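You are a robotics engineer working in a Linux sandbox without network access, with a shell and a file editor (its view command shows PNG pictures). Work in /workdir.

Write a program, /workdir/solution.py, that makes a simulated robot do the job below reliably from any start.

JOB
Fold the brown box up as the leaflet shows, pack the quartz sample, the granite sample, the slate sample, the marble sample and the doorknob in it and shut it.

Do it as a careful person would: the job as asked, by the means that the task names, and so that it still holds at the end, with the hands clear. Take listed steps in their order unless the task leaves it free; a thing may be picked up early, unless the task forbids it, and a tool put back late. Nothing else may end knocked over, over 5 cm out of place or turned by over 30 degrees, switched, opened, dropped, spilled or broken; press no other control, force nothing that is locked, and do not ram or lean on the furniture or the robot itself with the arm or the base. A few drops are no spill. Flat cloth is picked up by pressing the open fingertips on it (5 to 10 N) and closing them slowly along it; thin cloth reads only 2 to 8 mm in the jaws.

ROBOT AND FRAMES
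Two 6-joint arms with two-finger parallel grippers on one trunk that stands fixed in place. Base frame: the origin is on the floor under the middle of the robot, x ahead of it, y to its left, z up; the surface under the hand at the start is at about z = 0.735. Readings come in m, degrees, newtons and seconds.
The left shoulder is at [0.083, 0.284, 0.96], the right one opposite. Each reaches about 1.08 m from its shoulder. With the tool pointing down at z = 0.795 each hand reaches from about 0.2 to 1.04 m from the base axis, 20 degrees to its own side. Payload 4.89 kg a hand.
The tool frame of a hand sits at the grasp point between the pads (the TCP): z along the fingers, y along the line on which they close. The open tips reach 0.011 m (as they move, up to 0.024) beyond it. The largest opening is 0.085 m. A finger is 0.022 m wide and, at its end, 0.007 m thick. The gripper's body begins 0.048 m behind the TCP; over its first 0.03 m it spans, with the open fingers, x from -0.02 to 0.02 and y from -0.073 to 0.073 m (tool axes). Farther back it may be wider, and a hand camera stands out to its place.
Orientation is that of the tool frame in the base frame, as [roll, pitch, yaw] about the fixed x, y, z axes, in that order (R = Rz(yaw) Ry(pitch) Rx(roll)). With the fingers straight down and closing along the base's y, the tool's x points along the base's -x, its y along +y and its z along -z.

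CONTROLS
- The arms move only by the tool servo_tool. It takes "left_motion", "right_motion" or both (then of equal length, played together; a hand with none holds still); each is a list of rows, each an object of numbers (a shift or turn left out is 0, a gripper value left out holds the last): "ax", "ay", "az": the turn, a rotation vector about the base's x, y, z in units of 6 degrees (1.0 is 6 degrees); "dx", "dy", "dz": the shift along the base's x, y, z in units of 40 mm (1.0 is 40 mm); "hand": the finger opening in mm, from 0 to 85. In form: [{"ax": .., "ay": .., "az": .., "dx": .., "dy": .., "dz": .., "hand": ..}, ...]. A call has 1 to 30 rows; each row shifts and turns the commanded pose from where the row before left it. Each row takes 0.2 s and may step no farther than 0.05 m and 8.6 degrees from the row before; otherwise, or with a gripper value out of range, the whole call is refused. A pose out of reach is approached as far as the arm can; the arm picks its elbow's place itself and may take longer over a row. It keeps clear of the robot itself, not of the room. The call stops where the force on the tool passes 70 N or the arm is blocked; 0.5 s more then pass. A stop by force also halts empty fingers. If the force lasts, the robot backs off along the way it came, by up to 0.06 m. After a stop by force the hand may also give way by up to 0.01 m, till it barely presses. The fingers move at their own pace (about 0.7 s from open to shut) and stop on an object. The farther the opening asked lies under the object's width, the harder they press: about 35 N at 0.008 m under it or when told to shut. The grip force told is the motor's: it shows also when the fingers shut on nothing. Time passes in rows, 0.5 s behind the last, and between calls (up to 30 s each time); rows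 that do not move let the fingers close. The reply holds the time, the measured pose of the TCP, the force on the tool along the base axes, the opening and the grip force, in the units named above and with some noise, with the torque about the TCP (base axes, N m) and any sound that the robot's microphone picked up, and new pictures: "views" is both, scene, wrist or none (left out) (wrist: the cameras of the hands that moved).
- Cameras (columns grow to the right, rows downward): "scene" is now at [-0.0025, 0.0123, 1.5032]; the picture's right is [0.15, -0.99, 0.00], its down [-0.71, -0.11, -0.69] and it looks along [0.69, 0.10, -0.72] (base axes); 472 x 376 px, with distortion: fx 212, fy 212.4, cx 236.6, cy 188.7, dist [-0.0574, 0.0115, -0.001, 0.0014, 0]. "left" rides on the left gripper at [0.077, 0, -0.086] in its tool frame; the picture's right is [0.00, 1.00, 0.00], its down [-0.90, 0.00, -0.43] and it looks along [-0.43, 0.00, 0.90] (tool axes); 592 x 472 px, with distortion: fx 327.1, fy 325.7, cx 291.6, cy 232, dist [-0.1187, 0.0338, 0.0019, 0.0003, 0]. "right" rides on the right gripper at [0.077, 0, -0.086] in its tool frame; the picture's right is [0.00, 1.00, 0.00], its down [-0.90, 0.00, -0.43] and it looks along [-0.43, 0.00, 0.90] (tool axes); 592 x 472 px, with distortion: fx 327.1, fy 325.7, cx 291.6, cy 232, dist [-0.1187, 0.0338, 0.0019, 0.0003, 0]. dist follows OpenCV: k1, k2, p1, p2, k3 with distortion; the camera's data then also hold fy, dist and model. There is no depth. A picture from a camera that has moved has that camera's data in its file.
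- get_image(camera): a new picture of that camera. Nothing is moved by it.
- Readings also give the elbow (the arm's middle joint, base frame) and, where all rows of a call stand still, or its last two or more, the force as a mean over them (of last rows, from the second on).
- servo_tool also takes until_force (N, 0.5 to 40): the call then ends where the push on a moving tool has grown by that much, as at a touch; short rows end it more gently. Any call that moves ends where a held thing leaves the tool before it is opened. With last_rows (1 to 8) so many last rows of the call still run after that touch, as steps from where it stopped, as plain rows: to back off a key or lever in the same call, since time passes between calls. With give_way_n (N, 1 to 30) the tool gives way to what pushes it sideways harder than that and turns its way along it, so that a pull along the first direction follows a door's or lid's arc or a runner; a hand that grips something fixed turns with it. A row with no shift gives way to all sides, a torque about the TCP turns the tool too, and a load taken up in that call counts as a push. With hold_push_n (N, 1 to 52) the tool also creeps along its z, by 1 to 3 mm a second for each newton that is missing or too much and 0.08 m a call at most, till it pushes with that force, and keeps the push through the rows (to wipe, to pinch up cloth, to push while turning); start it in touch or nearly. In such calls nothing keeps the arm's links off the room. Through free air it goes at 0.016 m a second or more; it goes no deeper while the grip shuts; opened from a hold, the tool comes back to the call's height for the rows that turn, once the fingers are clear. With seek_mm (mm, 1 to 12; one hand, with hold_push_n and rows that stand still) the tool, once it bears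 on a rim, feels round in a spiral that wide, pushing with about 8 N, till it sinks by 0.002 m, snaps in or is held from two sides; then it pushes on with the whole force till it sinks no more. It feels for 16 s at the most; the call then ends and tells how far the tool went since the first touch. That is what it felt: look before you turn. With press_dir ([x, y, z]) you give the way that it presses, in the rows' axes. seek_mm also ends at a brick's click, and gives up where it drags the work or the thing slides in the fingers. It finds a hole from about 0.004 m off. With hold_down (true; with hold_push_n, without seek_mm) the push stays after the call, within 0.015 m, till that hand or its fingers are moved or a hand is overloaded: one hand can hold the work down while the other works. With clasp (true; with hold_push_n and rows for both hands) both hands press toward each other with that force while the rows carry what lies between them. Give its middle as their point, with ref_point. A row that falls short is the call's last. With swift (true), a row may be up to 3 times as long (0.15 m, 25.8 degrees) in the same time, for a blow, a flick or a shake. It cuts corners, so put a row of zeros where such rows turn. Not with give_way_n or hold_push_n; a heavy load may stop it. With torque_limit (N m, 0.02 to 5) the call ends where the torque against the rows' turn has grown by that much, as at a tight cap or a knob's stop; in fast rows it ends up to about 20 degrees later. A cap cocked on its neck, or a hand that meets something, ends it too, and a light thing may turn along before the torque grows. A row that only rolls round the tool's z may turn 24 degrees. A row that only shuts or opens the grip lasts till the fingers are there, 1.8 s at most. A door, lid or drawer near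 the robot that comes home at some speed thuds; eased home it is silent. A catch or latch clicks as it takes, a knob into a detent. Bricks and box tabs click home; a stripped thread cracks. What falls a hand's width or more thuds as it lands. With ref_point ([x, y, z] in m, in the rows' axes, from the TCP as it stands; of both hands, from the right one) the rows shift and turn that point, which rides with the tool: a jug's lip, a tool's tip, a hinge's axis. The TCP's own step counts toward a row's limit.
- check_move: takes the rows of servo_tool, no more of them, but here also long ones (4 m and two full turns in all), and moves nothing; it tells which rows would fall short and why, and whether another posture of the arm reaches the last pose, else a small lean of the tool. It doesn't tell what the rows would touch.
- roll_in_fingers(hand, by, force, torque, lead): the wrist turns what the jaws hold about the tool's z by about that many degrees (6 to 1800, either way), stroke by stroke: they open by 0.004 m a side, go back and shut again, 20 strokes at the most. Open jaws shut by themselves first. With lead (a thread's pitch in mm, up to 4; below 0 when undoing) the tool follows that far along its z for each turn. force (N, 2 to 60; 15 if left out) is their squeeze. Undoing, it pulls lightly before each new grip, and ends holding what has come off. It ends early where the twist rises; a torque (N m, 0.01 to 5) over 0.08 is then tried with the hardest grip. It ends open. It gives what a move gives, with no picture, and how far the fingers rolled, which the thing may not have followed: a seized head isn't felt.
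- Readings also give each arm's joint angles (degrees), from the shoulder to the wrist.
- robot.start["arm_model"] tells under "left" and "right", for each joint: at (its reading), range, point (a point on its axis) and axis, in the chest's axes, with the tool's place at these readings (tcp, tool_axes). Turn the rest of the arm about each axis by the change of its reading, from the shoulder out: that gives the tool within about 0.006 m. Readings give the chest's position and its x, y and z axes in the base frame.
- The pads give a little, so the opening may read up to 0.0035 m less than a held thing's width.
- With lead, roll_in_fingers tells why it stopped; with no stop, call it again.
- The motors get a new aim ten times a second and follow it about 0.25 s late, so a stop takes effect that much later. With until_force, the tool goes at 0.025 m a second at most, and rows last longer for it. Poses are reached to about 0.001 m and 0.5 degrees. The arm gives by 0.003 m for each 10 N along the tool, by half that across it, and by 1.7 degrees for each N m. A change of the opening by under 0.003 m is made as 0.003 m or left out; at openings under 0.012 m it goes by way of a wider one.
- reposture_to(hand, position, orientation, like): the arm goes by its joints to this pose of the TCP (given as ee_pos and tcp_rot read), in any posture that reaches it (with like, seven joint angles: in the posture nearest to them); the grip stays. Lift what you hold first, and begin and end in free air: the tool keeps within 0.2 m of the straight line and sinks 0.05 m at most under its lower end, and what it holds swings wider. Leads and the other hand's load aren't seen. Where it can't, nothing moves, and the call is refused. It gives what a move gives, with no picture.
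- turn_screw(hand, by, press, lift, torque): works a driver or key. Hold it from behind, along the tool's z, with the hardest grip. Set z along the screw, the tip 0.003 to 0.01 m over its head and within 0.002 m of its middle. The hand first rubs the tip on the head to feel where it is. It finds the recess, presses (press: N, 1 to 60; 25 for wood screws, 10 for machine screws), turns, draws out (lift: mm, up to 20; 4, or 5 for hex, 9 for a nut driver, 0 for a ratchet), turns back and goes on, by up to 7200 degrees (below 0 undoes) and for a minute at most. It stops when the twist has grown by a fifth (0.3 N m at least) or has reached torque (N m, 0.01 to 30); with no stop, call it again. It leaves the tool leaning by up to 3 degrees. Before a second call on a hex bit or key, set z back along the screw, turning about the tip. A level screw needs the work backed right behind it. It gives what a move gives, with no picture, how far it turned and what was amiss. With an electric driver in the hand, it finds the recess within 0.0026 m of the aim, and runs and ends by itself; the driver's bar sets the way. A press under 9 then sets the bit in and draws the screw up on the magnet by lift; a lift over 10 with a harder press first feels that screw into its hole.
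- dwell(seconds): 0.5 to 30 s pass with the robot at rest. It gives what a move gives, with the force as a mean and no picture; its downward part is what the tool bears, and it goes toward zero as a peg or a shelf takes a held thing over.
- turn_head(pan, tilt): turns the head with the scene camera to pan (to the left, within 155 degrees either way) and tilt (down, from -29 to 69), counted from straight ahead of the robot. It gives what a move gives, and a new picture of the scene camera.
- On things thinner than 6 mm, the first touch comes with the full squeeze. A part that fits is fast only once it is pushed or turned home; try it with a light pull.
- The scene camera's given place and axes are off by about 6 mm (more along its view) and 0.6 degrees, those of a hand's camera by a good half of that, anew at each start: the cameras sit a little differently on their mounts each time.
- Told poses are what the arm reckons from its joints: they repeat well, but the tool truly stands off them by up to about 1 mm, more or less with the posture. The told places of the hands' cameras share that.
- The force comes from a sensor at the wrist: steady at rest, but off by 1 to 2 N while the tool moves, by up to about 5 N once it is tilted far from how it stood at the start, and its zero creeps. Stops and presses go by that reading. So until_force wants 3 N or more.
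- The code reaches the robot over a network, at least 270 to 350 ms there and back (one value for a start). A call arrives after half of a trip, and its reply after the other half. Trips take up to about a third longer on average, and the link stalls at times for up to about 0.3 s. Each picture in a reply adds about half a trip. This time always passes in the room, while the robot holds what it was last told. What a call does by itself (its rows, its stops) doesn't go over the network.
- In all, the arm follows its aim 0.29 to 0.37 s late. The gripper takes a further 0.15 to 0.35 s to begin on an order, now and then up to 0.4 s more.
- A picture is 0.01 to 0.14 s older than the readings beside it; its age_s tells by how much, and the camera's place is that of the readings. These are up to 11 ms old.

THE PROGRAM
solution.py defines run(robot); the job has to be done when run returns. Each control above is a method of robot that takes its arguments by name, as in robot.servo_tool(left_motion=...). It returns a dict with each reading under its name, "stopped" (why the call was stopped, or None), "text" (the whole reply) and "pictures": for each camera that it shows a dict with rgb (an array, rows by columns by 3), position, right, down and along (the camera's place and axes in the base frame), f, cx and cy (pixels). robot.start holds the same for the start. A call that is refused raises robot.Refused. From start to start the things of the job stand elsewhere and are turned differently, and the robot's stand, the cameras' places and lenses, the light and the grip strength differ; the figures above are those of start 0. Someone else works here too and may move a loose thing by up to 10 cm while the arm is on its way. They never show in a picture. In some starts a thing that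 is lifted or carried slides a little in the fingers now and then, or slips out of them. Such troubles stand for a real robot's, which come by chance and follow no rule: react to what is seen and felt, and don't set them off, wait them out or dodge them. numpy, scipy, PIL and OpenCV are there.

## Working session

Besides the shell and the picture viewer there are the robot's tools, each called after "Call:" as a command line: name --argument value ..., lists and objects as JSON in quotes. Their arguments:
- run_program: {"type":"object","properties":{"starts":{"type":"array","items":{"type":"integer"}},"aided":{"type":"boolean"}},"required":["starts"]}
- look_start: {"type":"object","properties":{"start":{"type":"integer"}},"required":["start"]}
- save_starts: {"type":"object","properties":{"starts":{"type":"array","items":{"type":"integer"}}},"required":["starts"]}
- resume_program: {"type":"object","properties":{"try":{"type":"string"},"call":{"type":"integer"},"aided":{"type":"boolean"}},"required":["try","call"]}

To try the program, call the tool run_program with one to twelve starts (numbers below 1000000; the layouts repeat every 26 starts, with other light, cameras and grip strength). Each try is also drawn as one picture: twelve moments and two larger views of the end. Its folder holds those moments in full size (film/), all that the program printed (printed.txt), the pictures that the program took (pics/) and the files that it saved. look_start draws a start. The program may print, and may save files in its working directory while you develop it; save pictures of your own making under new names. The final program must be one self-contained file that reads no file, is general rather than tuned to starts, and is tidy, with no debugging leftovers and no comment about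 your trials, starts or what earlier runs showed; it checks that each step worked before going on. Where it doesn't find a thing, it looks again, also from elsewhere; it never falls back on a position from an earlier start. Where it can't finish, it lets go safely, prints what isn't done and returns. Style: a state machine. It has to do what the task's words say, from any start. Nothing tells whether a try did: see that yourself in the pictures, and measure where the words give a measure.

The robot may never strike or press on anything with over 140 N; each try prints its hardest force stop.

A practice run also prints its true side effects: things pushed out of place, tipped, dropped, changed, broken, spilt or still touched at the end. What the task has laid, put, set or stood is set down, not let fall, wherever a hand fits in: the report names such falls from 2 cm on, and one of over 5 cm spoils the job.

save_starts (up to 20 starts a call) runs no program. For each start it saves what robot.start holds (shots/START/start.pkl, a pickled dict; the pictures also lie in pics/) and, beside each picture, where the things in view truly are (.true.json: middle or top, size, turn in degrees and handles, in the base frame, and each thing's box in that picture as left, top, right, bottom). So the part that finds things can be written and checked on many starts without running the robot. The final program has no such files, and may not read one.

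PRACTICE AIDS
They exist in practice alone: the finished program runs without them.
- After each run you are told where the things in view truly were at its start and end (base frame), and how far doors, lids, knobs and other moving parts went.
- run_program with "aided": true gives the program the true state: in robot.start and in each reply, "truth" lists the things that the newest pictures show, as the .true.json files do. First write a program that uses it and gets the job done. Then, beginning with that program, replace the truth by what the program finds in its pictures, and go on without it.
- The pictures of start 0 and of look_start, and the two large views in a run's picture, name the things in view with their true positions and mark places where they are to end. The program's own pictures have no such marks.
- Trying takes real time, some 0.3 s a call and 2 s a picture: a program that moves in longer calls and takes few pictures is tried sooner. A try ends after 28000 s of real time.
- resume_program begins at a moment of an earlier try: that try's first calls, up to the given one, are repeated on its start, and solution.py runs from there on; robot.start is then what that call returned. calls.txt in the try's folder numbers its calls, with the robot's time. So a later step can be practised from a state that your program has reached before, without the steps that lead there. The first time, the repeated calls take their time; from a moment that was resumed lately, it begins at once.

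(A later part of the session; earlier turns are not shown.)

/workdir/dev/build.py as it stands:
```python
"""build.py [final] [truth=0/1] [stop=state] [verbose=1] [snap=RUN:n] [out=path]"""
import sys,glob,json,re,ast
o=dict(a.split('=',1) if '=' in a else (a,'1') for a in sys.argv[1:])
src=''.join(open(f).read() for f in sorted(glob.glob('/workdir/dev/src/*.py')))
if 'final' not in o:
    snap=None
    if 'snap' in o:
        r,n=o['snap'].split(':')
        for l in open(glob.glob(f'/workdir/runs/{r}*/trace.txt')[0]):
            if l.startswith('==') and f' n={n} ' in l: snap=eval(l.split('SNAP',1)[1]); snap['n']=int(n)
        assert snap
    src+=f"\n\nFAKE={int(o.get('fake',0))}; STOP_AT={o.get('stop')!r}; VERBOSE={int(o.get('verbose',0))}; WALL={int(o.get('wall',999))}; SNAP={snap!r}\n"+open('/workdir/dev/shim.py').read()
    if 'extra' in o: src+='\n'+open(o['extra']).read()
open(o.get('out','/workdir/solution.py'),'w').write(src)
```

View /workdir/dev/t.png

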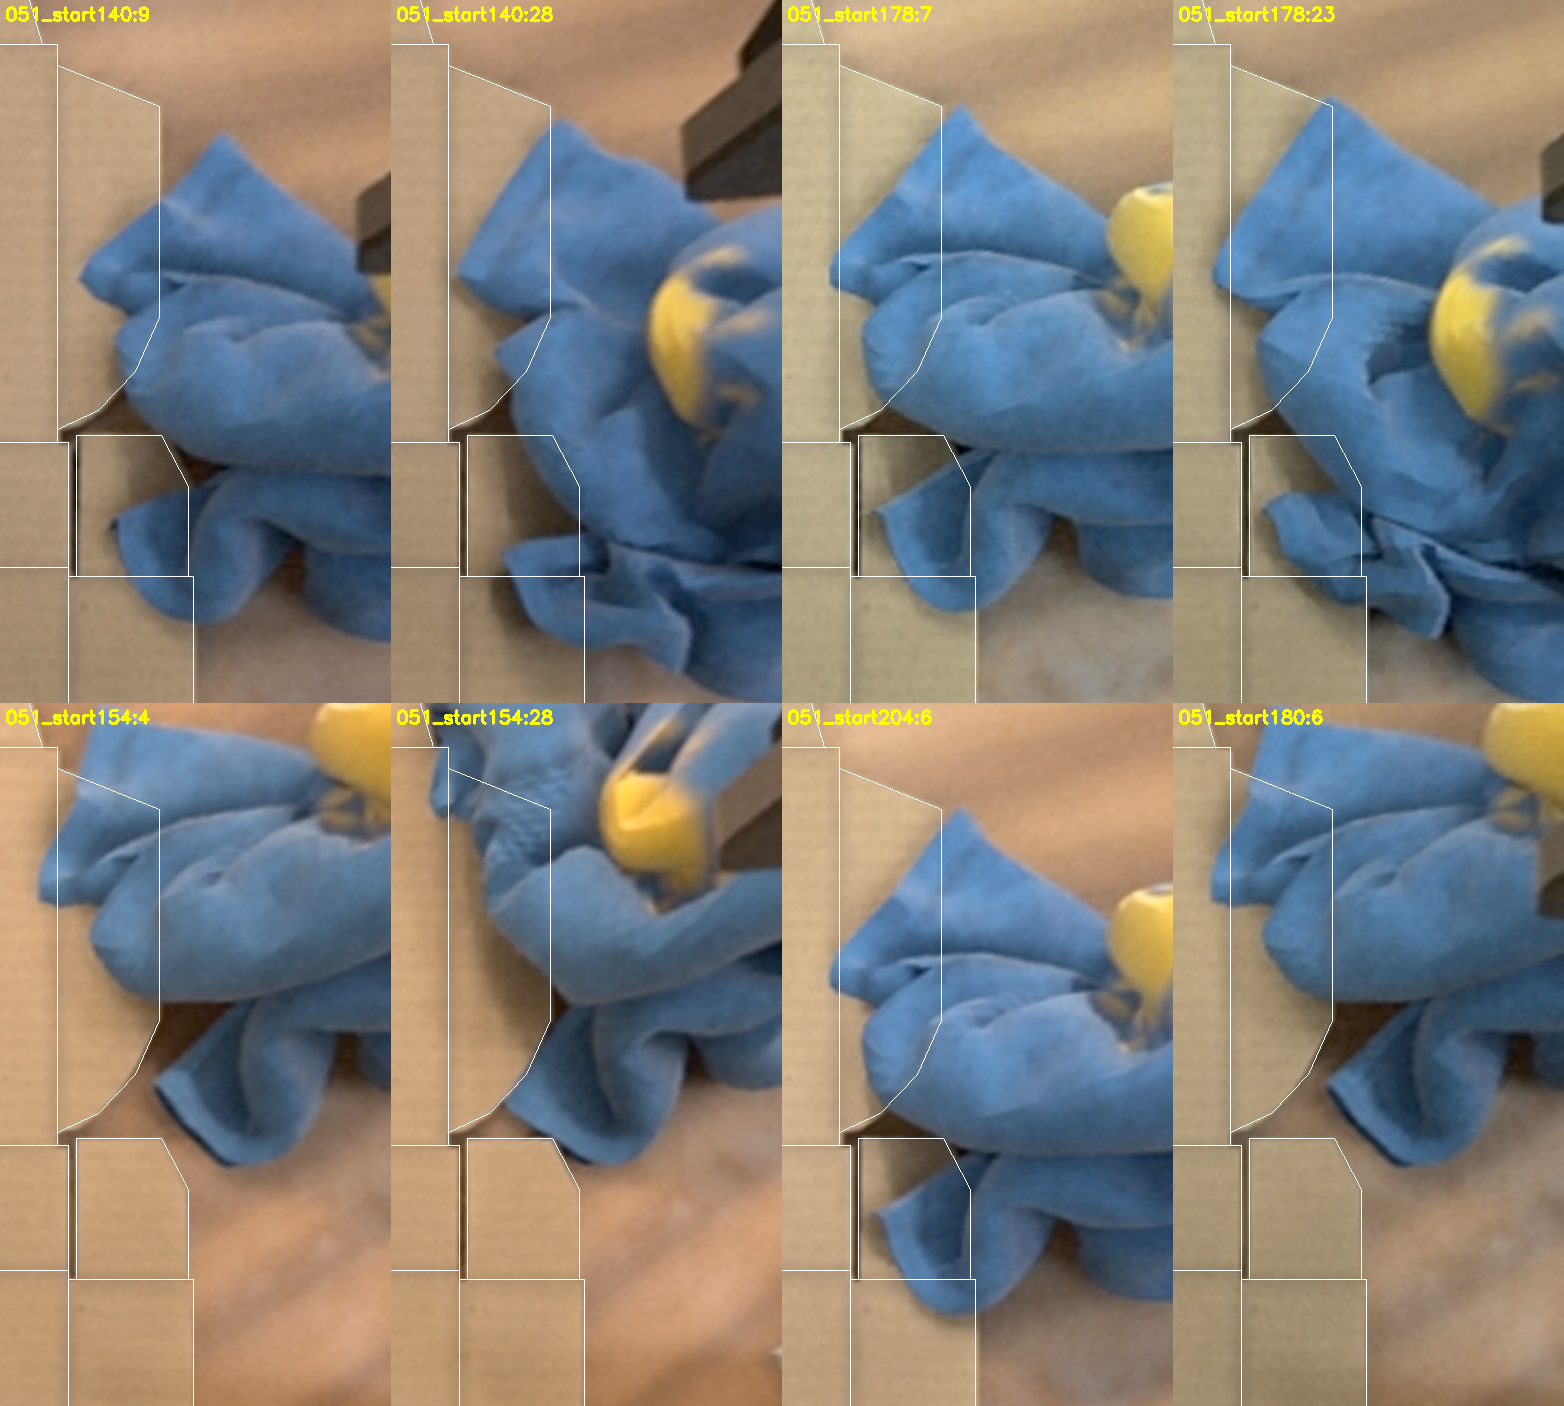

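```bash
cd /workdir && cat dev/x5.py; cat dev/ps.sh; for s in 88 114 62 100; do echo "== $s"; grep -E "PLAN|servo|EYES cloth" runs/049_start$s/trace.txt | grep -E "PLAN|free_blank|EYES" | cut -c1-150 | awk 'NR<60'; done | head -150
```

```text
def tee():
    return [(1000 * np.array(v['centre'])).round() for k, v in D.new.items() if 'shirt' in k]
KEY = {0.2237: 'zig', 0.3817: 'seam', 0.2232: 'hem', 0.3029: 'zig', 0.2248: 'seam', 0.2302: 'hem', 0.1408: 'back', 0.2555: 'along'}
def survey(self):
    D.state = 'survey'
    for spot in (None, (700, 220), (620, 120)):
        view = self.view('left', spot and self.over_table(*spot, 330, lean=3))
        if self.eyes.find_blank(view) and self.eyes.find_edge(view): break
    self.hands.frame = self.eyes.frame; self.goal_y = self.eyes.frame.y
    return 'place_blank'
Job.survey = survey
def free_blank(self):
    D.state = 'free_blank'; hands = self.hands
    plan = KEY[round(hands.robot.start['left_ee_pos'][1], 4)]; tr('PLAN', plan)
    def snap(h): rec('pic', [self.view(h)], frame=tuple(hands.frame))
    def overview():
        v = self.view('left', OVER_BLANK)
        if self.eyes.find_blank(v): hands.frame = self.eyes.frame
        return self.eyes.cloth_on_blank(v)
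    def draw(handle, opening, corners, back, most=15):
        above = at_cloth(hands, handle, opening)
        hands.go('left', at_height(above, 110))
        self.hold('right', Pose(vec(-25, -8, 9), leaning(back=36, yaw=65)), newtons=45)
        hands.go('left', at_height(above, 50), rest=2); unloaded = hands.force('left')
        hands.go('left', at_height(above, 3), touch=5); hands.gather('left')
        tip, force = hands.pose('left').tip, 0
        for corner in corners:
            first = True
            while (way := np.linalg.norm(corner - tip)) > 1:
                tip = tip + (corner - tip) * min(1, (18 if force < 0.35 * most else 9) / way)
                hands.go('left', at_cloth(hands, tip), step=6, rest=1)
                last, force = force, np.linalg.norm(hands.force('left') - unloaded)
                if force > most and force > last - 1: break
            snap('right')
        hands.go('left', at_cloth(hands, back), step=10); hands.grip('left', 60)
        hands.go('left', at_height(hands.pose('left'), 110), step=20)
        self.let_go()
    snags = {s.end: s for s in self.snags}
    with self.attempt():
        if plan in ('zig', 'seam', 'hem'):
            h = snags[-1].handle; u = h[0]
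            if plan == 'zig': draw(vec(u + 8, h[1], 0), 62, [vec(u + 8, 88, 55), vec(u + 15, 55, 62), vec(u + 25, 125, 65), vec(u + 35, 55, 62), vec(u + 50, 120, 62), vec(u + 75, 90, 60)], vec(u + 35, 90, 20))
            if plan == 'seam': draw(vec(u + 8, 112, 0), 44, [vec(u + 20, 140, 45), vec(u + 45, 160, 55), vec(u + 75, 120, 55)], vec(u + 35, 110, 20))
            if plan == 'hem': draw(vec(u + 8, 68, 0), 44, [vec(u + 15, 48, 45), vec(u + 32, 42, 62), vec(u + 50, 100, 62), vec(u + 75, 100, 60)], vec(u + 35, 75, 20))
            snags = {s.end: s for s in overview()}
        s = snags[1]; t = s.tip
        if plan in ('along', 'seam'): draw(s.handle, 62, [vec(t[0] + 10, t[1] + 45, 55), vec(t[0] + 10, t[1] + 60, 75), vec(t[0] + 70, t[1] + 45, 65), vec(t[0] + 110, t[1] + 25, 45)], s.handle + vec(s.depth, 5, 20))
        else: draw(s.handle, 62, [vec(t[0] + 10, t[1] + 5, 55), vec(t[0] - 10, t[1] + 5, 75), vec(t[0] + 50, t[1] + 10, 75), vec(t[0] + 110, t[1] + 15, 45)], s.handle + vec(s.depth, 5, 20))
    overview()
    with self.attempt(): self.drag_box(-105, Frame(*hands.frame.to_base(-30 * X)[:2], hands.frame.yaw))
    overview()
    raise Stop
Job.free_blank = free_blank
#!/bin/bash
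# compact pull story
for r in "$@"; do echo "== $r"; grep -E "free_blank|cloth_on|PRINT" /workdir/runs/$r/trace.txt | grep -v SNAP | python3 -c "
import sys,re
for l in sys.stdin:
    if l.startswith('#'):
        m=re.findall(r'([LR])\[([^\]]*)\] f\[([^\]]*)\] w([\d.]+)(g?)',l); b=re.search(r' b\[([^\]]*)\] (\S+)',l); a=re.search(r'leant on something, up to (\d+)',l)
        f=lambda s:','.join('%.0f'%float(x) for x in s.split())
        print(l.split()[0][1:]+' '+' '.join(f'{h}{f(p)} f{f(q)}'+(f' w{float(w):.0f}' if 0<float(w)<60 else '') for h,p,q,w,g in m)+(f' b{f(b.group(1))},{b.group(2)}' if b and (abs(float(b.group(2)))>1.5 or max(abs(float(x)) for x in b.group(1).split())>6) else '')+(f' LEAN{a.group(1)}' if a else '')+(' OOR' if 'out of reach' in l else ''),end='; ')
    else: print('\n'+re.sub(r' +',' ',l.strip())[:140].replace('EYES cloth_on_blank','C').replace('cpu 0.0',''))
"; done
== 88
   EYES cloth_on_blank ['1 d30 [ 85.2 195. ] [121.2 201. ]', '-1 d30 [97.3 92.7] [133.3  87. ]'] [[1.066, 0.355, 0.768]] cpu 0.0
PLAN seam
#5 t11 free_blank servo L[140.5 112.2 109.8] f[-1.1 -0.   1.2] w44.4 |  b[1.  2.4] -0.0
#6 t14 free_blank servo R[-25.2  -7.8   9.6] f[0.2 0.3 3. ] w0.0 |  b[1.1 4. ] 0.5
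#7 t16 free_blank servo R[-25.   -7.9   8.5] f[-9.4 -5.4 43.2] w0.0 | fs=4 b[1.1 3.8] 0.5
#8 t19 free_blank servo L[140.6 112.1  50. ] f[-0.9 -0.1  1.6] w44.4 | fs=4 b[1.1 4. ] 0.5
#9 t22 free_blank servo L[140.8 112.8  14.2] f[-0.8  0.5  3.5] w44.4 | fs=3 b[1.1 4. ] 0.5 stopped in row 2 (left hand): the force on the tool changed
#10 t24 free_blank servo L[141.4 112.6  12.4] f[-1.6  0.3  6.8] w44.8 |  b[1.1 4. ] 0.5
#11 t28 free_blank servo L[142.6 112.9  11.3] f[0.3 1.8 7.4] w8.1g |  b[1.4 4. ] 0.4
#12 t30 free_blank servo L[146.6 123.   23.6] f[-1.9 -0.7  0.7] w7.0g | fs=3 b[1.6 4. ] 0.5
#13 t32 free_blank servo L[150.7 132.8  36.8] f[-2.3 -3.5 -0.8] w7.8g | fs=5 b[1.8 4. ] 0.6
#14 t34 free_blank servo L[153.2 136.4  42.2] f[-3.1 -6.1 -2.3] w7.8g | fs=8 b[1.7 4.2] 0.7
#17 t37 free_blank servo L[159.1 141.5  44.4] f[-4.  -8.2 -2.2] w7.8g | fs=9 b[2.  5.3] 1.2
#18 t38 free_blank servo L[164.9 145.7  46.6] f[-5.8 -9.2 -2.5] w7.8g | fs=10 b[2.5 6.5] 1.6
#19 t40 free_blank servo L[170.9 149.6  47.6] f[ -8.8 -12.1  -4. ] w8.1g | fs=10 b[2.8 8.1] 2.6
#22 t43 free_blank servo L[176.8 144.8  48.7] f[-9.  -8.7 -3.3] w7.8g | fs=10 b[2.9 8.4] 2.8
#23 t44 free_blank servo L[183.3 138.9  48.5] f[-10.5  -6.8  -3.3] w7.8g | fs=11 b[2.9 8.5] 2.7
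#24 t46 free_blank servo L[189.5 132.3  49.3] f[-11.   -6.2  -3.8] w7.8g | fs=11 b[2.9 8.4] 2.7
#25 t48 free_blank servo L[195.6 126.4  48.9] f[-13.1  -5.3  -3.7] w7.0g | fs=11 b[3.1 8.4] 2.8
#26 t49 free_blank servo L[200.8 120.2  48.7] f[-14.5  -5.6  -4.1] w7.0g | fs=12 b[3.5 8.4] 2.7
#29 t53 free_blank servo L[168.6 109.4  18.7] f[-0.3  0.2  2.7] w7.0g | fs=9 b[3.8 8.1] 2.4
#30 t55 free_blank servo L[165.8 109.1  23.6] f[-1.2  0.3  1.4] w59.9 | fs=8 b[3.8 8.1] 2.4
#31 t57 free_blank servo L[165.9 108.2 108.6] f[-1.1  0.5  1.3] w59.9 | fs=8 b[3.8 8.1] 2.5
#32 t59 free_blank servo R[-22.5  -4.6  64.5] f[0.3 0.8 0.4] w0.0 |  b[2.1 6.5] 2.5
#33 t61 free_blank servo L[ 18.9  59.3 247.8] f[-0.  -0.6 -0.4] w84.7 |  b[2.1 6.5] 2.5
   EYES cloth_on_blank ['1 d26 [ 89.3 191. ] [125.3 195. ]', '-1 d28 [99.2 96. ] [135.2  89. ]'] [] cpu 0.0
#35 t66 free_blank servo L[124.8 194.6 111.1] f[-1.2 -0.3  1.3] w62.2 |  b[0.6 1.9] -0.1
#36 t68 free_blank servo R[-24.5  -8.   10.1] f[0.4 0.9 1.3] w0.0 |  b[-0.2  5.6] 1.1
#37 t70 free_blank servo R[-24.4  -7.7   8.4] f[-10.3  -5.4  43.7] w0.0 | fs=6 b[-0.2  5.7] 1.1
#38 t73 free_blank servo L[124.7 194.5  51.4] f[-1.4 -0.1  0.8] w62.2 | fs=6 b[0.2 5.7] 1.3
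#39 t76 free_blank servo L[124.8 194.6   5.6] f[-1.7 -0.2  3.7] w62.2 | fs=6 b[0.5 5.8] 1.1
#40 t78 free_blank servo L[124.8 195.4   4.9] f[-1.4 -0.3  7.4] w62.9 | fs=6 b[0.5 5.8] 1.1
#41 t86 free_blank servo L[127.5 194.6   5.1] f[-0.2  1.7  8.7] w7.0 | fs=6 b[0.8 5.8] 1.1
#42 t88 free_blank servo L[120.  205.   17.6] f[-0.3 -0.1  0. ] w6.7 | fs=6 b[0.8 5.8] 1.1
#43 t90 free_blank servo L[112.4 215.8  30.3] f[-0.3 -0.4 -0.3] w6.7 | fs=6 b[0.8 6.3] 1.0
#44 t92 free_blank servo L[105.7 225.9  43.2] f[ 0.1 -0.9 -0.3] w6.7 | lid=4 b[0.9 6.4] 0.9
#45 t94 free_blank servo L[ 99.3 235.2  53.9] f[ 1.8 -2.  -0.7] w6.7 | fs=6 lid=6 b[0.8 6.5] 1.0
#47 t97 free_blank servo L[ 99.5 246.2  68.5] f[ 1.2 -1.3 -1.4] w6.7 | fs=6 lid=8 b[0.8 6.5] 1.0
#48 t98 free_blank servo L[ 99.4 250.4  74.4] f[ 1.  -0.3 -1.1] w6.7 | fs=6 lid=9 b[0.8 6.5] 1.0
#51 t102 free_blank servo L[115.6 246.2  72.2] f[-2.   0.4 -0.3] w6.7 | fs=6 lid=9 b[0.8 6.5] 1.0
#52 t103 free_blank servo L[133.2 241.4  69.1] f[-1.6  0.4  1.3] w6.7 | fs=6 b[0.9 6.5] 1.1
#53 t105 free_blank servo L[150.8 236.9  65.9] f[-1.8  0.6  1. ] w6.7 | fs=6 b[1.1 6.5] 0.9
#54 t107 free_blank servo L[159.2 234.8  65.2] f[-1.8  0.5  1.1] w6.7 | fs=6 b[1.5 6.6] 1.1
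#56 t110 free_blank servo L[173.6 227.6  57.5] f[-2.   1.1  2.2] w6.7 | fs=6 b[1.5 6.6] 1.1
#57 t112 free_blank servo L[188.  220.9  50.1] f[-2.2  0.7  2.3] w6.7 | fs=6 b[1.5 6.6] 1.1
#58 t113 free_blank servo L[198.3 215.6  45.1] f[-2.5  0.7  2.5] w6.7 | fs=6 b[1.5 6.6] 1.1
#60 t117 free_blank servo L[151.2 199.1  20.1] f[-1.7  0.5  0.7] w6.7 | fs=6 b[1.5 6.6] 1.1
#61 t119 free_blank servo L[149.1 199.9  25.5] f[-1.2  0.3  0.9] w60.3 | fs=6 b[1.5 6.8] 1.1
#62 t121 free_blank servo L[148.7 199.2 110.6] f[-2.2  1.1  0.5] w60.3 | fs=6 b[1.5 6.8] 1.1
#63 t122 free_blank servo R[-23.6  -7.   64.4] f[1.  1.4 0.1] w0.0 |  b[0.4 5.5] 0.9
#64 t124 free_blank servo L[ 18.5  59.4 249.2] f[ 0.2 -0.3 -0.1] w85.1 |  b[0.4 5.5] 0.9
   EYES cloth_on_blank ['-1 d30 [97.4 89.7] [133.4  93. ]'] [] cpu 0.0
#66 t131 free_blank servo L[  8.7 203.8   6.8] f[-0.3 -0.2 -0.1] w0.0 R[  10.1 -104.4    7.9] f[ 0.7 -0.1  1.6] w0.0 |  b[0.4 3.3] 0.2
#67 t135 free_blank servo L[-25.  203.5   3.8] f[ 4.5 -0.8 10.8] w0.0 R[ -23.6 -105.6    6. ] f[ 3.8 -0.5  9.9] w0.0 |  b[-28.7  -1. ] -0.9
#68 t136 free_blank servo L[  2.8 203.   72.9] f[-0.4  0.2  0.1] w0.0 |  b[ 1.4 -1.4] -1.1
#69 t138 free_blank servo R[   3.4 -104.8   73.2] f[-0.   0.5 -0.1] w0.0 |  b[ 0.1 -0.9] -0.7
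#70 t140 free_blank servo L[ 18.1  60.2 250.5] f[-1.  -0.4 -0.4] w85.1 |  b[-0.1 -0.9] -0.6
   EYES cloth_on_blank ['-1 d26 [101.3  93. ] [137.3  97. ]'] [] cpu 0.0
== 114
   EYES cloth_on_blank ['1 d32 [ 83.5 194. ] [119.5 199. ]', '-1 d30 [97.2 92.4] [133.2  87. ]'] [[1.066, 0.355, 0.768]] cpu 0.0
PLAN hem
#8 t14 free_blank servo L[140.7  68.  111. ] f[-0.5 -0.1 -0.2] w44.4 |  b[ 1.5 -5.3] 0.0
#9 t18 free_blank servo R[-24.7  -8.8   9.3] f[-0.  -1.6  1.7] w0.0 |  b[ 1.7 -4.6] 0.6
#10 t20 free_blank servo R[-24.7  -8.5   8. ] f[-9.2 -9.1 43.4] w0.0 | fs=4 b[ 1.7 -4.2] 0.4
#11 t22 free_blank servo L[140.6  69.   50.5] f[-0.3 -0.3  0.3] w44.4 | fs=4 b[ 1.7 -4.2] 0.4
#12 t25 free_blank servo L[141.2  68.7  12.7] f[-0.1  0.2  1.6] w44.4 | fs=4 b[ 2.1 -4.2] 0.2 stopped in row 2 (left hand): the force on the tool chan
#13 t27 free_blank servo L[141.8  69.2  10.6] f[-0.3  0.7  7.6] w44.8 | fs=4 b[ 2.3 -4.2] 0.2
#14 t36 free_blank servo L[143.1  70.2   9. ] f[3.2 2.6 8.1] w4.6 |  b[ 2.5 -4.2] 0.2
#15 t38 free_blank servo L[144.1  59.5  22.8] f[-0.8  0.3 -0.7] w2.4 | fs=3 b[ 2.7 -4.1] 0.4
#16 t40 free_blank servo L[146.5  49.6  38.6] f[-0.2 -0.2 -0.5] w2.4 | fs=3 b[ 2.6 -3.9] 0.4
#17 t41 free_blank servo L[147.3  46.3  44. ] f[-0.9  0.7 -0.7] w2.4 | fs=3 b[ 2.6 -3.9] 0.4
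#19 t44 free_blank servo L[159.   42.   55.6] f[-0.4  0.8 -0.9] w2.4 | fs=4 b[ 2.6 -3.9] 0.4
#20 t46 free_blank servo L[163.8  40.9  60.5] f[-1.   0.6 -1.4] w2.4 | fs=4 b[ 2.8 -3.9] 0.2
#22 t49 free_blank servo L[168.8  57.6  60.8] f[-0.5 -0.2 -0.8] w2.4 | fs=4 b[ 2.8 -3.9] 0.2
#23 t50 free_blank servo L[173.9  75.   60.6] f[-0.8 -0.1 -1. ] w2.4 | fs=4 b[ 3.  -3.9] 0.2
#24 t52 free_blank servo L[179.6  92.7  60.7] f[-1.  -0.3 -0.5] w2.4 | fs=4 b[ 3.  -3.9] 0.2
#25 t54 free_blank servo L[181.7  98.5  60. ] f[-1.6 -0.8 -1.6] w2.4 | fs=4 b[ 3.  -3.9] 0.2
#27 t56 free_blank servo L[199.3  98.4  58. ] f[-3.2 -0.4 -2.1] w2.4 | fs=4 b[ 3.2 -3.7] 0.0
#28 t58 free_blank servo L[206.8  98.6  58.5] f[-1.7 -0.2 -1.1] w2.4 | fs=4 b[ 3.4 -3.7] 0.0
#30 t62 free_blank servo L[166.8  74.   18.8] f[ 0.3  0.4 -0.1] w2.4 | fs=4 b[ 3.4 -3.5] 0.0
#31 t63 free_blank servo L[164.4  74.5  23.8] f[-0.4 -0.  -0.4] w59.8 | fs=3 b[ 3.6 -3.4] -0.2
#32 t65 free_blank servo L[162.7  73.3 108.8] f[-0.1  0.3 -1. ] w59.8 | fs=3 b[ 3.6 -3.4] -0.2
#33 t68 free_blank servo R[-23.6  -7.6  64.6] f[ 0.4 -1.  -0.7] w0.0 |  b[ 2.6 -5.1] 0.2
#34 t71 free_blank servo L[ 15.9  58.8 248.6] f[ 0.  -0.5 -0.4] w85.1 |  b[ 2.6 -5.1] 0.2
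   EYES cloth_on_blank ['1 d30 [ 85.2 195. ] [121.2 201. ]', '-1 d3 [124.7  79.7] [160.7  83. ]'] [] cpu 0.0
#38 t76 free_blank servo L[121.3 200.3 110.2] f[-1.  -0.6  0.2] w62.3 |  b[ 1.2 -5.2] 0.1
#39 t78 free_blank servo R[-24.5  -7.5   9.9] f[ 0.3 -1.   2.4] w0.0 |  b[ 1.5 -5.7] -0.4
#40 t80 free_blank servo R[-24.3  -7.3   8.1] f[-9.2 -8.9 42.9] w0.0 | fs=8 b[ 1.8 -6. ] -0.8
#41 t82 free_blank servo L[121.2 200.6  50.3] f[-0.1 -0.3 -0.2] w62.3 |  b[ 1.8 -6. ] -0.8
#42 t85 free_blank servo L[121.4 200.5   9. ] f[-0.1 -0.3  2.7] w62.3 |  b[ 2.4 -6. ] -0.8 stopped in row 2 (left hand): the force on the tool changed
#43 t88 free_blank servo L[121.6 200.3   8.1] f[-0.2 -0.4  7.6] w62.6 |  b[ 2.5 -6. ] -0.8
#44 t97 free_blank servo L[124.  198.1   7.8] f[-2.5 -5.1  7.3] w5.6 |  b[ 2.7 -5.1] -0.9
#45 t99 free_blank servo L[114.7 201.2  21.9] f[ 1.3 -0.5 -0.7] w5.3 |  b[ 2.7 -5. ] -0.7
#46 t102 free_blank servo L[105.3 201.6  36.9] f[ 0.2 -0.6 -0.5] w2.4 |  b[ 2.7 -5.1] -0.9
#47 t103 free_blank servo L[ 96.3 201.7  52.3] f[ 0.8 -0.2 -1.6] w2.4 | B=5 b[ 2.7 -5. ] -0.7
#48 t105 free_blank servo L[ 95.1 202.3  53.4] f[-0.1 -0.3 -1.3] w2.4 | B=6 lid=3 b[ 2.9 -5. ] -0.7
#50 t108 free_blank servo L[ 82.9 201.7  65.7] f[ 2.2 -0.9 -1.9] w2.4 | B=11 lid=6 b[ 3.2 -5. ] -0.7
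#51 t109 free_blank servo L[ 76.7 201.9  73.4] f[ 3.9 -1.4 -2.7] w2.4 | fs=7 fw=3 B=15 lid=8 b[ 3. -5.] -0.7
#53 t112 free_blank servo L[ 93.2 203.5  73.6] f[-0.4 -0.5 -1.2] w2.4 | B=12 lid=7 b[ 2.9 -5. ] -0.7
#54 t114 free_blank servo L[111.5 204.3  73.3] f[-0.3 -0.3 -0.8] w2.4 | B=10 lid=6 b[ 3.2 -5. ] -0.7
#55 t116 free_blank servo L[128.9 206.5  73.5] f[-1.1 -0.  -0.4] w2.4 | fs=7 b[ 3.2 -5. ] -0.7
#56 t117 free_blank servo L[135.4 206.3  73.6] f[-0.5  0.4 -0.9] w2.4 | fs=7 b[ 3.2 -5. ] -0.7
#58 t120 free_blank servo L[151.3 207.9  66.2] f[-1.4 -0.5  0.1] w2.4 | fs=7 b[ 3.2 -5. ] -0.7
#59 t122 free_blank servo L[167.6 209.3  58. ] f[-0.6 -0.6 -0.1] w2.4 | fs=7 b[ 3.2 -5. ] -0.7
#60 t124 free_blank servo L[183.5 210.1  50. ] f[-0.4 -0.3  0.6] w2.4 | fs=7 b[ 3.4 -4.9] -0.9
#61 t125 free_blank servo L[195.3 211.   44.2] f[-1.1 -0.2  0.1] w2.4 | fs=7 b[ 3.4 -4.9] -0.9
#63 t129 free_blank servo L[151.5 207.8  19.8] f[0.1 0.1 0.5] w2.4 | fs=7 b[ 3.4 -4.9] -0.9
#64 t131 free_blank servo L[149.4 208.4  23.6] f[-0.5 -0.2 -0.2] w60.9 | fs=7 b[ 3.4 -4.9] -0.9
#65 t133 free_blank servo L[149.5 209.4 109.2] f[ 0.4 -0.2 -0.6] w60.9 | fs=6 b[ 3.4 -4.9] -0.9
#66 t134 free_blank servo R[-22.4  -6.4  63.8] f[ 0.7 -1.5 -0.8] w0.0 |  b[ 2.5 -5.8] -1.1
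#67 t137 free_blank servo L[ 18.3  62.2 249.4] f[ 0.3  0.  -0.1] w85.1 |  b[ 2.5 -5.8] -1.1
   EYES cloth_on_blank ['1 d16 [ 97.9 178.7] [133.9 223. ]', '-1 d8 [121.5  74. ] [157.5  81. ]'] [] cpu 0.0
#71 t144 free_blank servo L[ 10.3 204.7   8.4] f[ 0.2 -0.1  0.2] w0.0 R[   9.9 -105.4    7.8] f[ 0.5 -0.5 -0.2] w0.0 |  b[-3.1 -1.5] 2.7
#72 t147 free_blank servo L[-24.1 204.7   2.9] f[ 2.6 -0.5 12.1] w0.0 R[ -24.6 -105.3    5.7] f[ 5.8 -1.2  9.3] w0.0 |  b[-35.3  -1.1] 2.7
#73 t149 free_blank servo L[  3.  204.4  73.9] f[-0.7 -0.4 -0.6] w0.0 |  b[-6.3 -0.5] 2.8
#74 t150 free_blank servo R[   5.1 -104.7    8.1] f[ 0.8 -0.7 -0.4] w0.0 |  b[-3.2  7.2] 4.5 stops so far: 1, the hardest at 70 N stopped in row 2 (ri
#75 t151 free_blank servo L[  3.4 204.4 109.9] f[ 0.  -0.4 -0.2] w0.0 |  b[-3.1  7.2] 4.4 stops so far: 1, the hardest at 70 N
#76 t153 free_blank servo R[   5.1 -104.3  110.5] f[ 0.8 -0.9 -1. ] w0.0 |  b[-3.2  7.2] 4.5 stops so far: 1, the hardest at 70 N
== 62
   EYES cloth_on_blank ['1 d30 [ 85.3 194.7] [121.3 201. ]', '-1 d30 [97.2 93.4] [133.2  87. ]'] [[1.066, 0.355, 0.768]] cpu 0.0
PLAN zig
#5 t12 free_blank servo L[140.8  87.7 110.1] f[ 0.8 -0.6  0.3] w62.4 |  b[ 4.1 -2.9] 0.1
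#6 t15 free_blank servo R[-25.1  -7.3   9.9] f[-0.6 -1.9 -0.7] w0.0 |  b[ 4.3 -2.1] 0.6
#7 t17 free_blank servo R[-25.   -8.    8.4] f[-10.8  -9.9  42.2] w0.0 | fs=4 b[ 4.3 -2.1] 0.6
#8 t20 free_blank servo L[141.5  87.3  49.5] f[-0.  -0.6  0.6] w62.4 | fs=4 b[ 4.7 -2.1] 0.5
#9 t22 free_blank servo L[141.7  87.8  14.8] f[ 0.6 -0.7  3.3] w62.4 | fs=4 b[ 4.9 -2.1] 0.6 stopped in row 2 (left hand): the force on the tool chang
#10 t24 free_blank servo L[141.5  87.5  13. ] f[ 0.8 -0.4  6.8] w62.8 | fs=4 b[ 4.9 -2.1] 0.6
#11 t30 free_blank servo L[145.1  88.8  12.7] f[2.3 1.3 8.4] w6.8g | fs=3 b[ 5.3 -1.7] 0.4
#12 t32 free_blank servo L[142.5  86.5  27.8] f[ 0.4 -2.4 -3. ] w6.8g | fs=9 b[ 5.3 -1.7] 0.4
#13 t34 free_blank servo L[139.8  86.1  46.5] f[-0.4 -3.1 -6.5] w6.8g | fs=24 b[ 5.3 -1.7] 0.4
#14 t35 free_blank servo L[139.3  86.   52. ] f[-1.  -2.4 -6.1] w6.8g | fs=27 b[ 5.3 -1.6] 0.5
#16 t38 free_blank servo L[141.4  78.   54.9] f[-2.1  0.7 -5.7] w6.4g | fs=28 b[ 5.2 -1.4] 0.5
#17 t39 free_blank servo L[143.4  70.2  56. ] f[-2.4  3.2 -5.8] w6.4g | fs=28 b[ 6.3 -1.9] -0.1
#18 t41 free_blank servo L[145.   62.9  57.4] f[-0.9  4.3 -6.6] w6.4g | fs=29 b[ 8.2 -3.4] -1.2
#19 t42 free_blank servo L[146.4  56.1  58.4] f[-1.5  5.1 -6.1] w6.4g | fs=31 B=4 b[ 9.4 -4.6] -2.5
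#21 t45 free_blank servo L[147.9  62.4  60.4] f[-1.3  0.9 -6. ] w6.4g | fs=31 B=3 b[ 9.6 -5. ] -2.8
#22 t46 free_blank servo L[149.2  70.7  60.6] f[-1.4 -1.3 -5.4] w6.4g | fs=32 b[ 9.6 -5. ] -2.8
#23 t48 free_blank servo L[150.   78.4  60.6] f[-3.1 -4.2 -6.3] w6.4g | fs=33 b[ 9.6 -4.4] -2.8
#24 t49 free_blank servo L[150.5  86.1  59.8] f[-4.3 -7.9 -6.6] w6.8g | fs=33 b[ 9.6 -2.6] -1.8
#25 t51 free_blank servo L[151.7  92.7  59.6] f[ -5.8 -10.7  -7.6] w6.8g | fs=32 b[ 9.1 -0.5] -0.7
#26 t52 free_blank servo L[152.3 100.9  59.1] f[ -7.6 -12.9  -7.8] w7.2g | fs=31 b[8.5 2.1] 0.9
#28 t55 free_blank servo L[154.5  95.7  60.3] f[-6.8 -6.5 -7.3] w6.8g | fs=30 b[8.5 2.5] 1.0
#29 t56 free_blank servo L[156.8  89.   60.7] f[-6.1 -2.5 -6.8] w6.4g | fs=29 b[8.5 2.5] 1.0
#30 t58 free_blank servo L[159.3  81.7  60.3] f[-6.   0.9 -5.9] w6.4g | fs=29 b[9.  1.7] 0.5
#31 t59 free_blank servo L[161.6  74.3  59.9] f[-5.3  1.5 -5.8] w6.4g | fs=28 b[10.2  0.9] -0.5
#32 t61 free_blank servo L[163.7  66.   59.1] f[-5.   2.9 -5.7] w6.4g | fs=28 b[10.9 -0.1] -1.2
#33 t62 free_blank servo L[165.9  57.5  58.7] f[-4.4  4.3 -5.5] w6.4g | fs=28 b[12.3 -2. ] -2.1
#35 t65 free_blank servo L[168.2  64.9  59.6] f[-4.9  0.4 -5.1] w6.4g | fs=29 b[12.4 -2.3] -2.3
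#36 t67 free_blank servo L[169.7  72.3  59.6] f[-5.6 -1.7 -6.5] w6.4g | fs=28 b[12.4 -2.3] -2.3
```

```bash
cd /workdir && cat dev/kin.py dev/clear.py dev/fake.py; ls -la --time-style=full-iso runs/046_start5/ runs/046_start17/ runs/046_start24 | head -50
```

```text
import pickle,numpy as np
from scipy.spatial.transform import Rotation as Rot
from scipy.optimize import least_squares
AM=pickle.load(open('/workdir/shots/0/start.pkl','rb'))['arm_model']
IDX=[0,1,3,4,5,6]
def fk(h,q):
    m=AM[h]; R=np.eye(3); t=np.zeros(3); pts=[]
    for k,i in enumerate(IDX):
        p=np.array(m['point'][i]); a=np.array(m['axis'][i]); a=a/np.linalg.norm(a)
        pts.append(R@p+t+[0,0,.96])
        Q=Rot.from_rotvec(a*np.radians(q[k]-m['at'][i])).as_matrix()
        t=t+R@(p-Q@p); R=R@Q
    return R@np.array(m['tcp'])+t+[0,0,.96],R@np.array(m['tool_axes']).T,np.array(pts)
def ik(h,p,R,q0=None):
    m=AM[h]; lo=np.array([m['range'][i][0] for i in IDX]); hi=np.array([m['range'][i][1] for i in IDX])
    if q0 is None: q0=np.array([m['at'][i] for i in IDX])
    def f(q):
        a,B,_=fk(h,q); return np.r_[(a-p)*1000,Rot.from_matrix(B@R.T).as_rotvec()*200]
    s=least_squares(f,np.clip(q0,lo+.01,hi-.01),bounds=(lo,hi),max_nfev=60)
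    return s.x,np.linalg.norm(s.fun)
"""arm-arm clearance from a capsule model"""
import sys; sys.path.insert(0,'/workdir/dev')
import numpy as np, kin, fake_sol as S
from fake_sol import vec, Pose, leaning, Frame
def caps(h,q):
    t,R,P=kin.fk(h,q); P=P*1000; t=t*1000; z=R[:,2]; W=t-242*z; a=(W-P[4])/np.linalg.norm(W-P[4])
    return dict(fore=(P[2],P[3],38),w1=(P[3],P[4],41),w2=(P[4]-12*a,W+10*a,41),w3=(W-20*z,W+100*z,41),grip=(W+100*z,t-70*z,42),cam=(t+60*R[:,0]-86*z,t+77*R[:,0]-86*z,18),up=(P[1],P[2]+P[1]-P[0],52))
def dist(a,b):
    s=np.linspace(0,1,25)[:,None]; A=a[0]+s*(a[1]-a[0]); B=b[0]+s*(b[1]-b[0])
    return np.linalg.norm(A[:,None]-B,axis=-1).min()-a[2]-b[2]
def solve(h,frame,pose):
    ax=frame.axes@pose.axes; p=frame.to_base(pose.tip)-S.finger_reach(pose.opening)*ax[:,2]
    return kin.ik(h,p/1000,ax)
def gap_q(ql,qr):
    L,R=caps('left',ql),caps('right',qr)
    return min((round(dist(a,b)),i,j) for i,a in L.items() for j,b in R.items())
def gap(frame,l,r):
    (ql,el),(qr,er)=solve('left',frame,l),solve('right',frame,r)
    return gap_q(ql,qr)+(f'elb {ql[2]:.0f} {qr[2]:.0f} err {el:.0f} {er:.0f}',)
if __name__=='__main__':
    r=Pose(vec(-39,35,8),leaning(back=32,yaw=50))
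    for name,f,u,v in (('5 no',(765,199,-7.7),166.6,86),('5 8N',(765,199,-7.7),175.6,87),('6 no',(752,175,-10.2),202,111),('10 4N',(867,242,-3.4),177,84),('10 no',(867,242,-3.4),171,85),('22 no',(817,248,-4.3),181,93),('22 14',(758,248,-5.5),174,88),('22 19',(766,250,-8.4),159,68),('24 46',(718,231,-42),194,313),('24 no',(718,231,-42),184,309)):
        print(name,gap(Frame(*f),Pose(vec(u,v,10),leaning(back=np.interp(u,(130,190),(20,35)),yaw=10)),r))
"""kinematic stand-in: runs the dev build with nominal outcomes, checks reach of every row"""
import sys,json,pickle,subprocess,numpy as np
sys.path.insert(0,'/workdir/dev'); import kin,vis
from scipy.spatial.transform import Rotation as Rot
if 'NB' not in __import__('os').environ: subprocess.run('python3 /workdir/dev/build.py fake=1 out=/workdir/dev/fake_sol.py',shell=True)
import fake_sol as S
class Refused(Exception): pass
class Fake:
    Refused=Refused
    def __init__(s,k):
        s.st=pickle.load(open(f'/workdir/shots/{k}/start.pkl','rb')); s.T=vis.truth(k); s.t=0; s.bad={}; s.calls=0; s.pics=0; s.margin={}
        s.p={h:np.array(s.st[h+'_ee_pos']) for h in S.HANDS}; s.R={h:Rot.from_euler('xyz',s.st[h+'_tcp_rot'],degrees=True).as_matrix() for h in S.HANDS}
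        s.w={h:85. for h in S.HANDS}; s.q={h:np.array(s.st[h+'_joint angles'])[kin.IDX] for h in S.HANDS}; s.f={h:np.zeros(3) for h in S.HANDS}
        s.start=s.rep(); s.start['truth']=list(s.T.values())
    def rep(s):
        r=dict(stopped=None,text='heard: click, click',clock=s.t,pictures={'left':None,'right':None})
        for h in S.HANDS:
            w=s.w[h]
            if S.D.state=='roll_front' and w==0: w=9.2
            g=S.D.state=='pack' and w==12
            if g: w=36
            r.update({h+'_ee_pos':s.p[h].tolist(),h+'_tcp_rot':Rot.from_matrix(s.R[h]).as_euler('xyz',degrees=True).tolist(),h+'_opening':w/1000,h+'_gripper_force':35*g,h+'_ft_force':s.f[h].tolist()})
        return r
    def servo_tool(s,**k):
        s.calls+=1
        for h in S.HANDS:
            rows=k.get(h+'_motion')
            if not rows: continue
            assert len(rows)<=30
            s.f[h]=np.array([0,0,35.]) if k.get('hold_down') else np.zeros(3)
            for i,r in enumerate(rows):
                d=np.array([r.get(a,0) for a in ('dx','dy','dz')])*.04; a=np.array([r.get(a,0) for a in ('ax','ay','az')])*6
                assert np.linalg.norm(d)<=.05 and np.linalg.norm(a)<=8.6
                s.p[h]=s.p[h]+d; s.R[h]=Rot.from_rotvec(a,degrees=True).as_matrix()@s.R[h]; s.w[h]=r.get('hand',s.w[h])
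                if (i%3==2 or i==len(rows)-1) and (d.any() or a.any()) or i==len(rows)-1:
                    q,e=kin.ik(h,s.p[h],s.R[h],s.q[h]); s.q[h]=q; key=(S.D.state,h[0])
                    if e>1: s.bad[key]=max(s.bad.get(key,0),round(e))
                    elif q[2]<14: s.margin[key]=min(s.margin.get(key,99),round(q[2]))
                    if q[2]<10: s.q[h]=np.r_[q[:2],15,q[3:]]
        s.t+=len(k.get('left_motion') or k['right_motion'])*.2+.85
        return s.rep()
    def dwell(s,seconds): s.t+=seconds+.35; return s.rep()
    def get_image(s,camera): s.t+=.5; s.pics+=1; return s.rep()
NOM={'fold_far_side':{'far side':89},'fold_near_side':{'near side':93,'near front ear':-30,'far front ear':-30},'fold_front_ears':{'near side':82,'far side':84},
 'square_sides':{'near side':90,'far side':90},'shift_box':{'near back ear':-28,'far back ear':-28},'fold_flap':{'flap':68},'free_lid':{'back wall':31}}
ED=json.load(open('/workdir/dev/edges.json'))
def one(k):
    r=Fake(k); E=S.RealEyes; S.D.truth={}
    c,yaw=vis.boxpose({n:t for n,t in r.T.items() if 'centre' in t})
    def fb(self,v):
        self.frame=S.Frame(c[0]*1000,c[1]*1000,np.degrees(yaw)) if S.D.state=='survey' else S.D.job.hands.frame; return True
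    def track(self,v,names,panels,cases,least): self.angles.update(cases[0]); self.angles.update(NOM.get(S.D.state,{})); return True
    def fe(self,v): self.edge=ED[k][2]; return True
    def th(n): return S.Thing(S.UPRIGHT[n=='doorknob'],S.Frame(*(np.array(r.T[n]['centre'][:2])*1000),r.T[n]['yaw']+90*(r.T[n]['size'][0]<r.T[n]['size'][1])),8,1,np.array(S.THINGS[n][1]))
    E.find_blank=fb; E.track=track; E.calibrate=lambda s,v,f:True; E.find_edge=fe; E.closer=lambda s,v,t:t
    E.things=lambda s,v:[th(n) for n in S.THINGS]
    E.cloth_on_blank=lambda s,v: [[S.Snag(1,40,S.vec(66,200,0),S.vec(102,220,0))],[S.Snag(1,40,S.vec(92,200,0),S.vec(128,220,0))],[S.Snag(-1,40,S.vec(112,95,0),S.vec(148,90,0))],[]][min(S.D.job.visits['free_blank'],3)] if k in (5,6,10,17,22,24) else []
    E.contents=lambda s,v:[S.Thing(S.UPRIGHT[n=='doorknob'],S.Frame(*s.frame.to_base(S.vec(*S.PLACES[n],0))[:2],0),1.5,1,0) for n in list(S.THINGS)[:S.D.job.visits['pack']-1]]
    op=S.peel; S.peel=lambda *a,**k:op(*a,**k) or True
    S.run(r); S.peel=op
    print(k,'edge',ED[k][2],'y',round(S.D.job.goal_y),'calls',r.calls,'pics',r.pics,'BAD',r.bad,'tight',r.margin,flush=True)
if __name__=='__main__':
    import os; os.chdir('/tmp')
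    for k in sys.argv[1:]: one(int(k))
runs/046_start17/:
total 14272
drwxr-xr-x   4 agent agent     4096 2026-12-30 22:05:31.511166713 +0000 .
drwxr-xr-x 113 agent agent     4096 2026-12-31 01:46:05.503799381 +0000 ..
-rw-r--r--   1 agent agent     2323 1970-01-01 00:00:00.000000000 +0000 calls.txt
drwxr-xr-x   2 agent agent     4096 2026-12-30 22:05:31.491166712 +0000 film
-rw-r--r--   1 agent agent  1421464 1970-01-01 00:00:00.000000000 +0000 film.png
-rw-r--r--   1 agent agent 13021112 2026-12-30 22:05:12.379165799 +0000 log.pkl
drwxr-xr-x   2 agent agent     4096 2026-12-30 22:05:10.606728025 +0000 pics
-rw-r--r--   1 agent agent       51 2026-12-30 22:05:12.379165799 +0000 printed.txt
-rw-r--r--   1 agent agent    98607 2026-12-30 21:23:10.157622549 +0000 solution.py
-rw-r--r--   1 agent agent    36522 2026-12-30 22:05:12.379165799 +0000 trace.txt

runs/046_start24:
total 19808
drwxr-xr-x   4 agent agent     4096 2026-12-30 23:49:42.931465570 +0000 .
drwxr-xr-x 113 agent agent     4096 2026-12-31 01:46:05.503799381 +0000 ..
-rw-r--r--   1 agent agent     5080 1970-01-01 00:00:00.000000000 +0000 calls.txt
drwxr-xr-x   2 agent agent     4096 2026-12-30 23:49:42.911465569 +0000 film
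-rw-r--r--   1 agent agent  1447465 1970-01-01 00:00:00.000000000 +0000 film.png
-rw-r--r--   1 agent agent 18621621 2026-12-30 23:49:11.743464079 +0000 log.pkl
drwxr-xr-x   2 agent agent     4096 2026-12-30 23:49:10.087314372 +0000 pics
-rw-r--r--   1 agent agent      562 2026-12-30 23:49:15.019464236 +0000 printed.txt
-rw-r--r--   1 agent agent    98607 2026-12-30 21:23:06.879098544 +0000 solution.py
-rw-r--r--   1 agent agent    69478 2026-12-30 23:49:15.019464236 +0000 trace.txt

runs/046_start5/:
total 12544
drwxr-xr-x   4 agent agent     4096 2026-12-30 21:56:39.967141302 +0000 .
drwxr-xr-x 113 agent agent     4096 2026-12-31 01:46:05.503799381 +0000 ..
-rw-r--r--   1 agent agent     1898 1970-01-01 00:00:00.000000000 +0000 calls.txt
drwxr-xr-x   2 agent agent     4096 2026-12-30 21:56:39.955141301 +0000 film
-rw-r--r--   1 agent agent  1439063 1970-01-01 00:00:00.000000000 +0000 film.png
-rw-r--r--   1 agent agent 11231256 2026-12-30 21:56:26.831140674 +0000 log.pkl
drwxr-xr-x   2 agent agent     4096 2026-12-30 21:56:25.005234189 +0000 pics
-rw-r--r--   1 agent agent      256 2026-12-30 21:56:26.831140674 +0000 printed.txt
-rw-r--r--   1 agent agent    98607 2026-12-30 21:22:43.887546583 +0000 solution.py
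-rw-r--r--   1 agent agent    35874 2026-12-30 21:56:26.831140674 +0000 trace.txt
```

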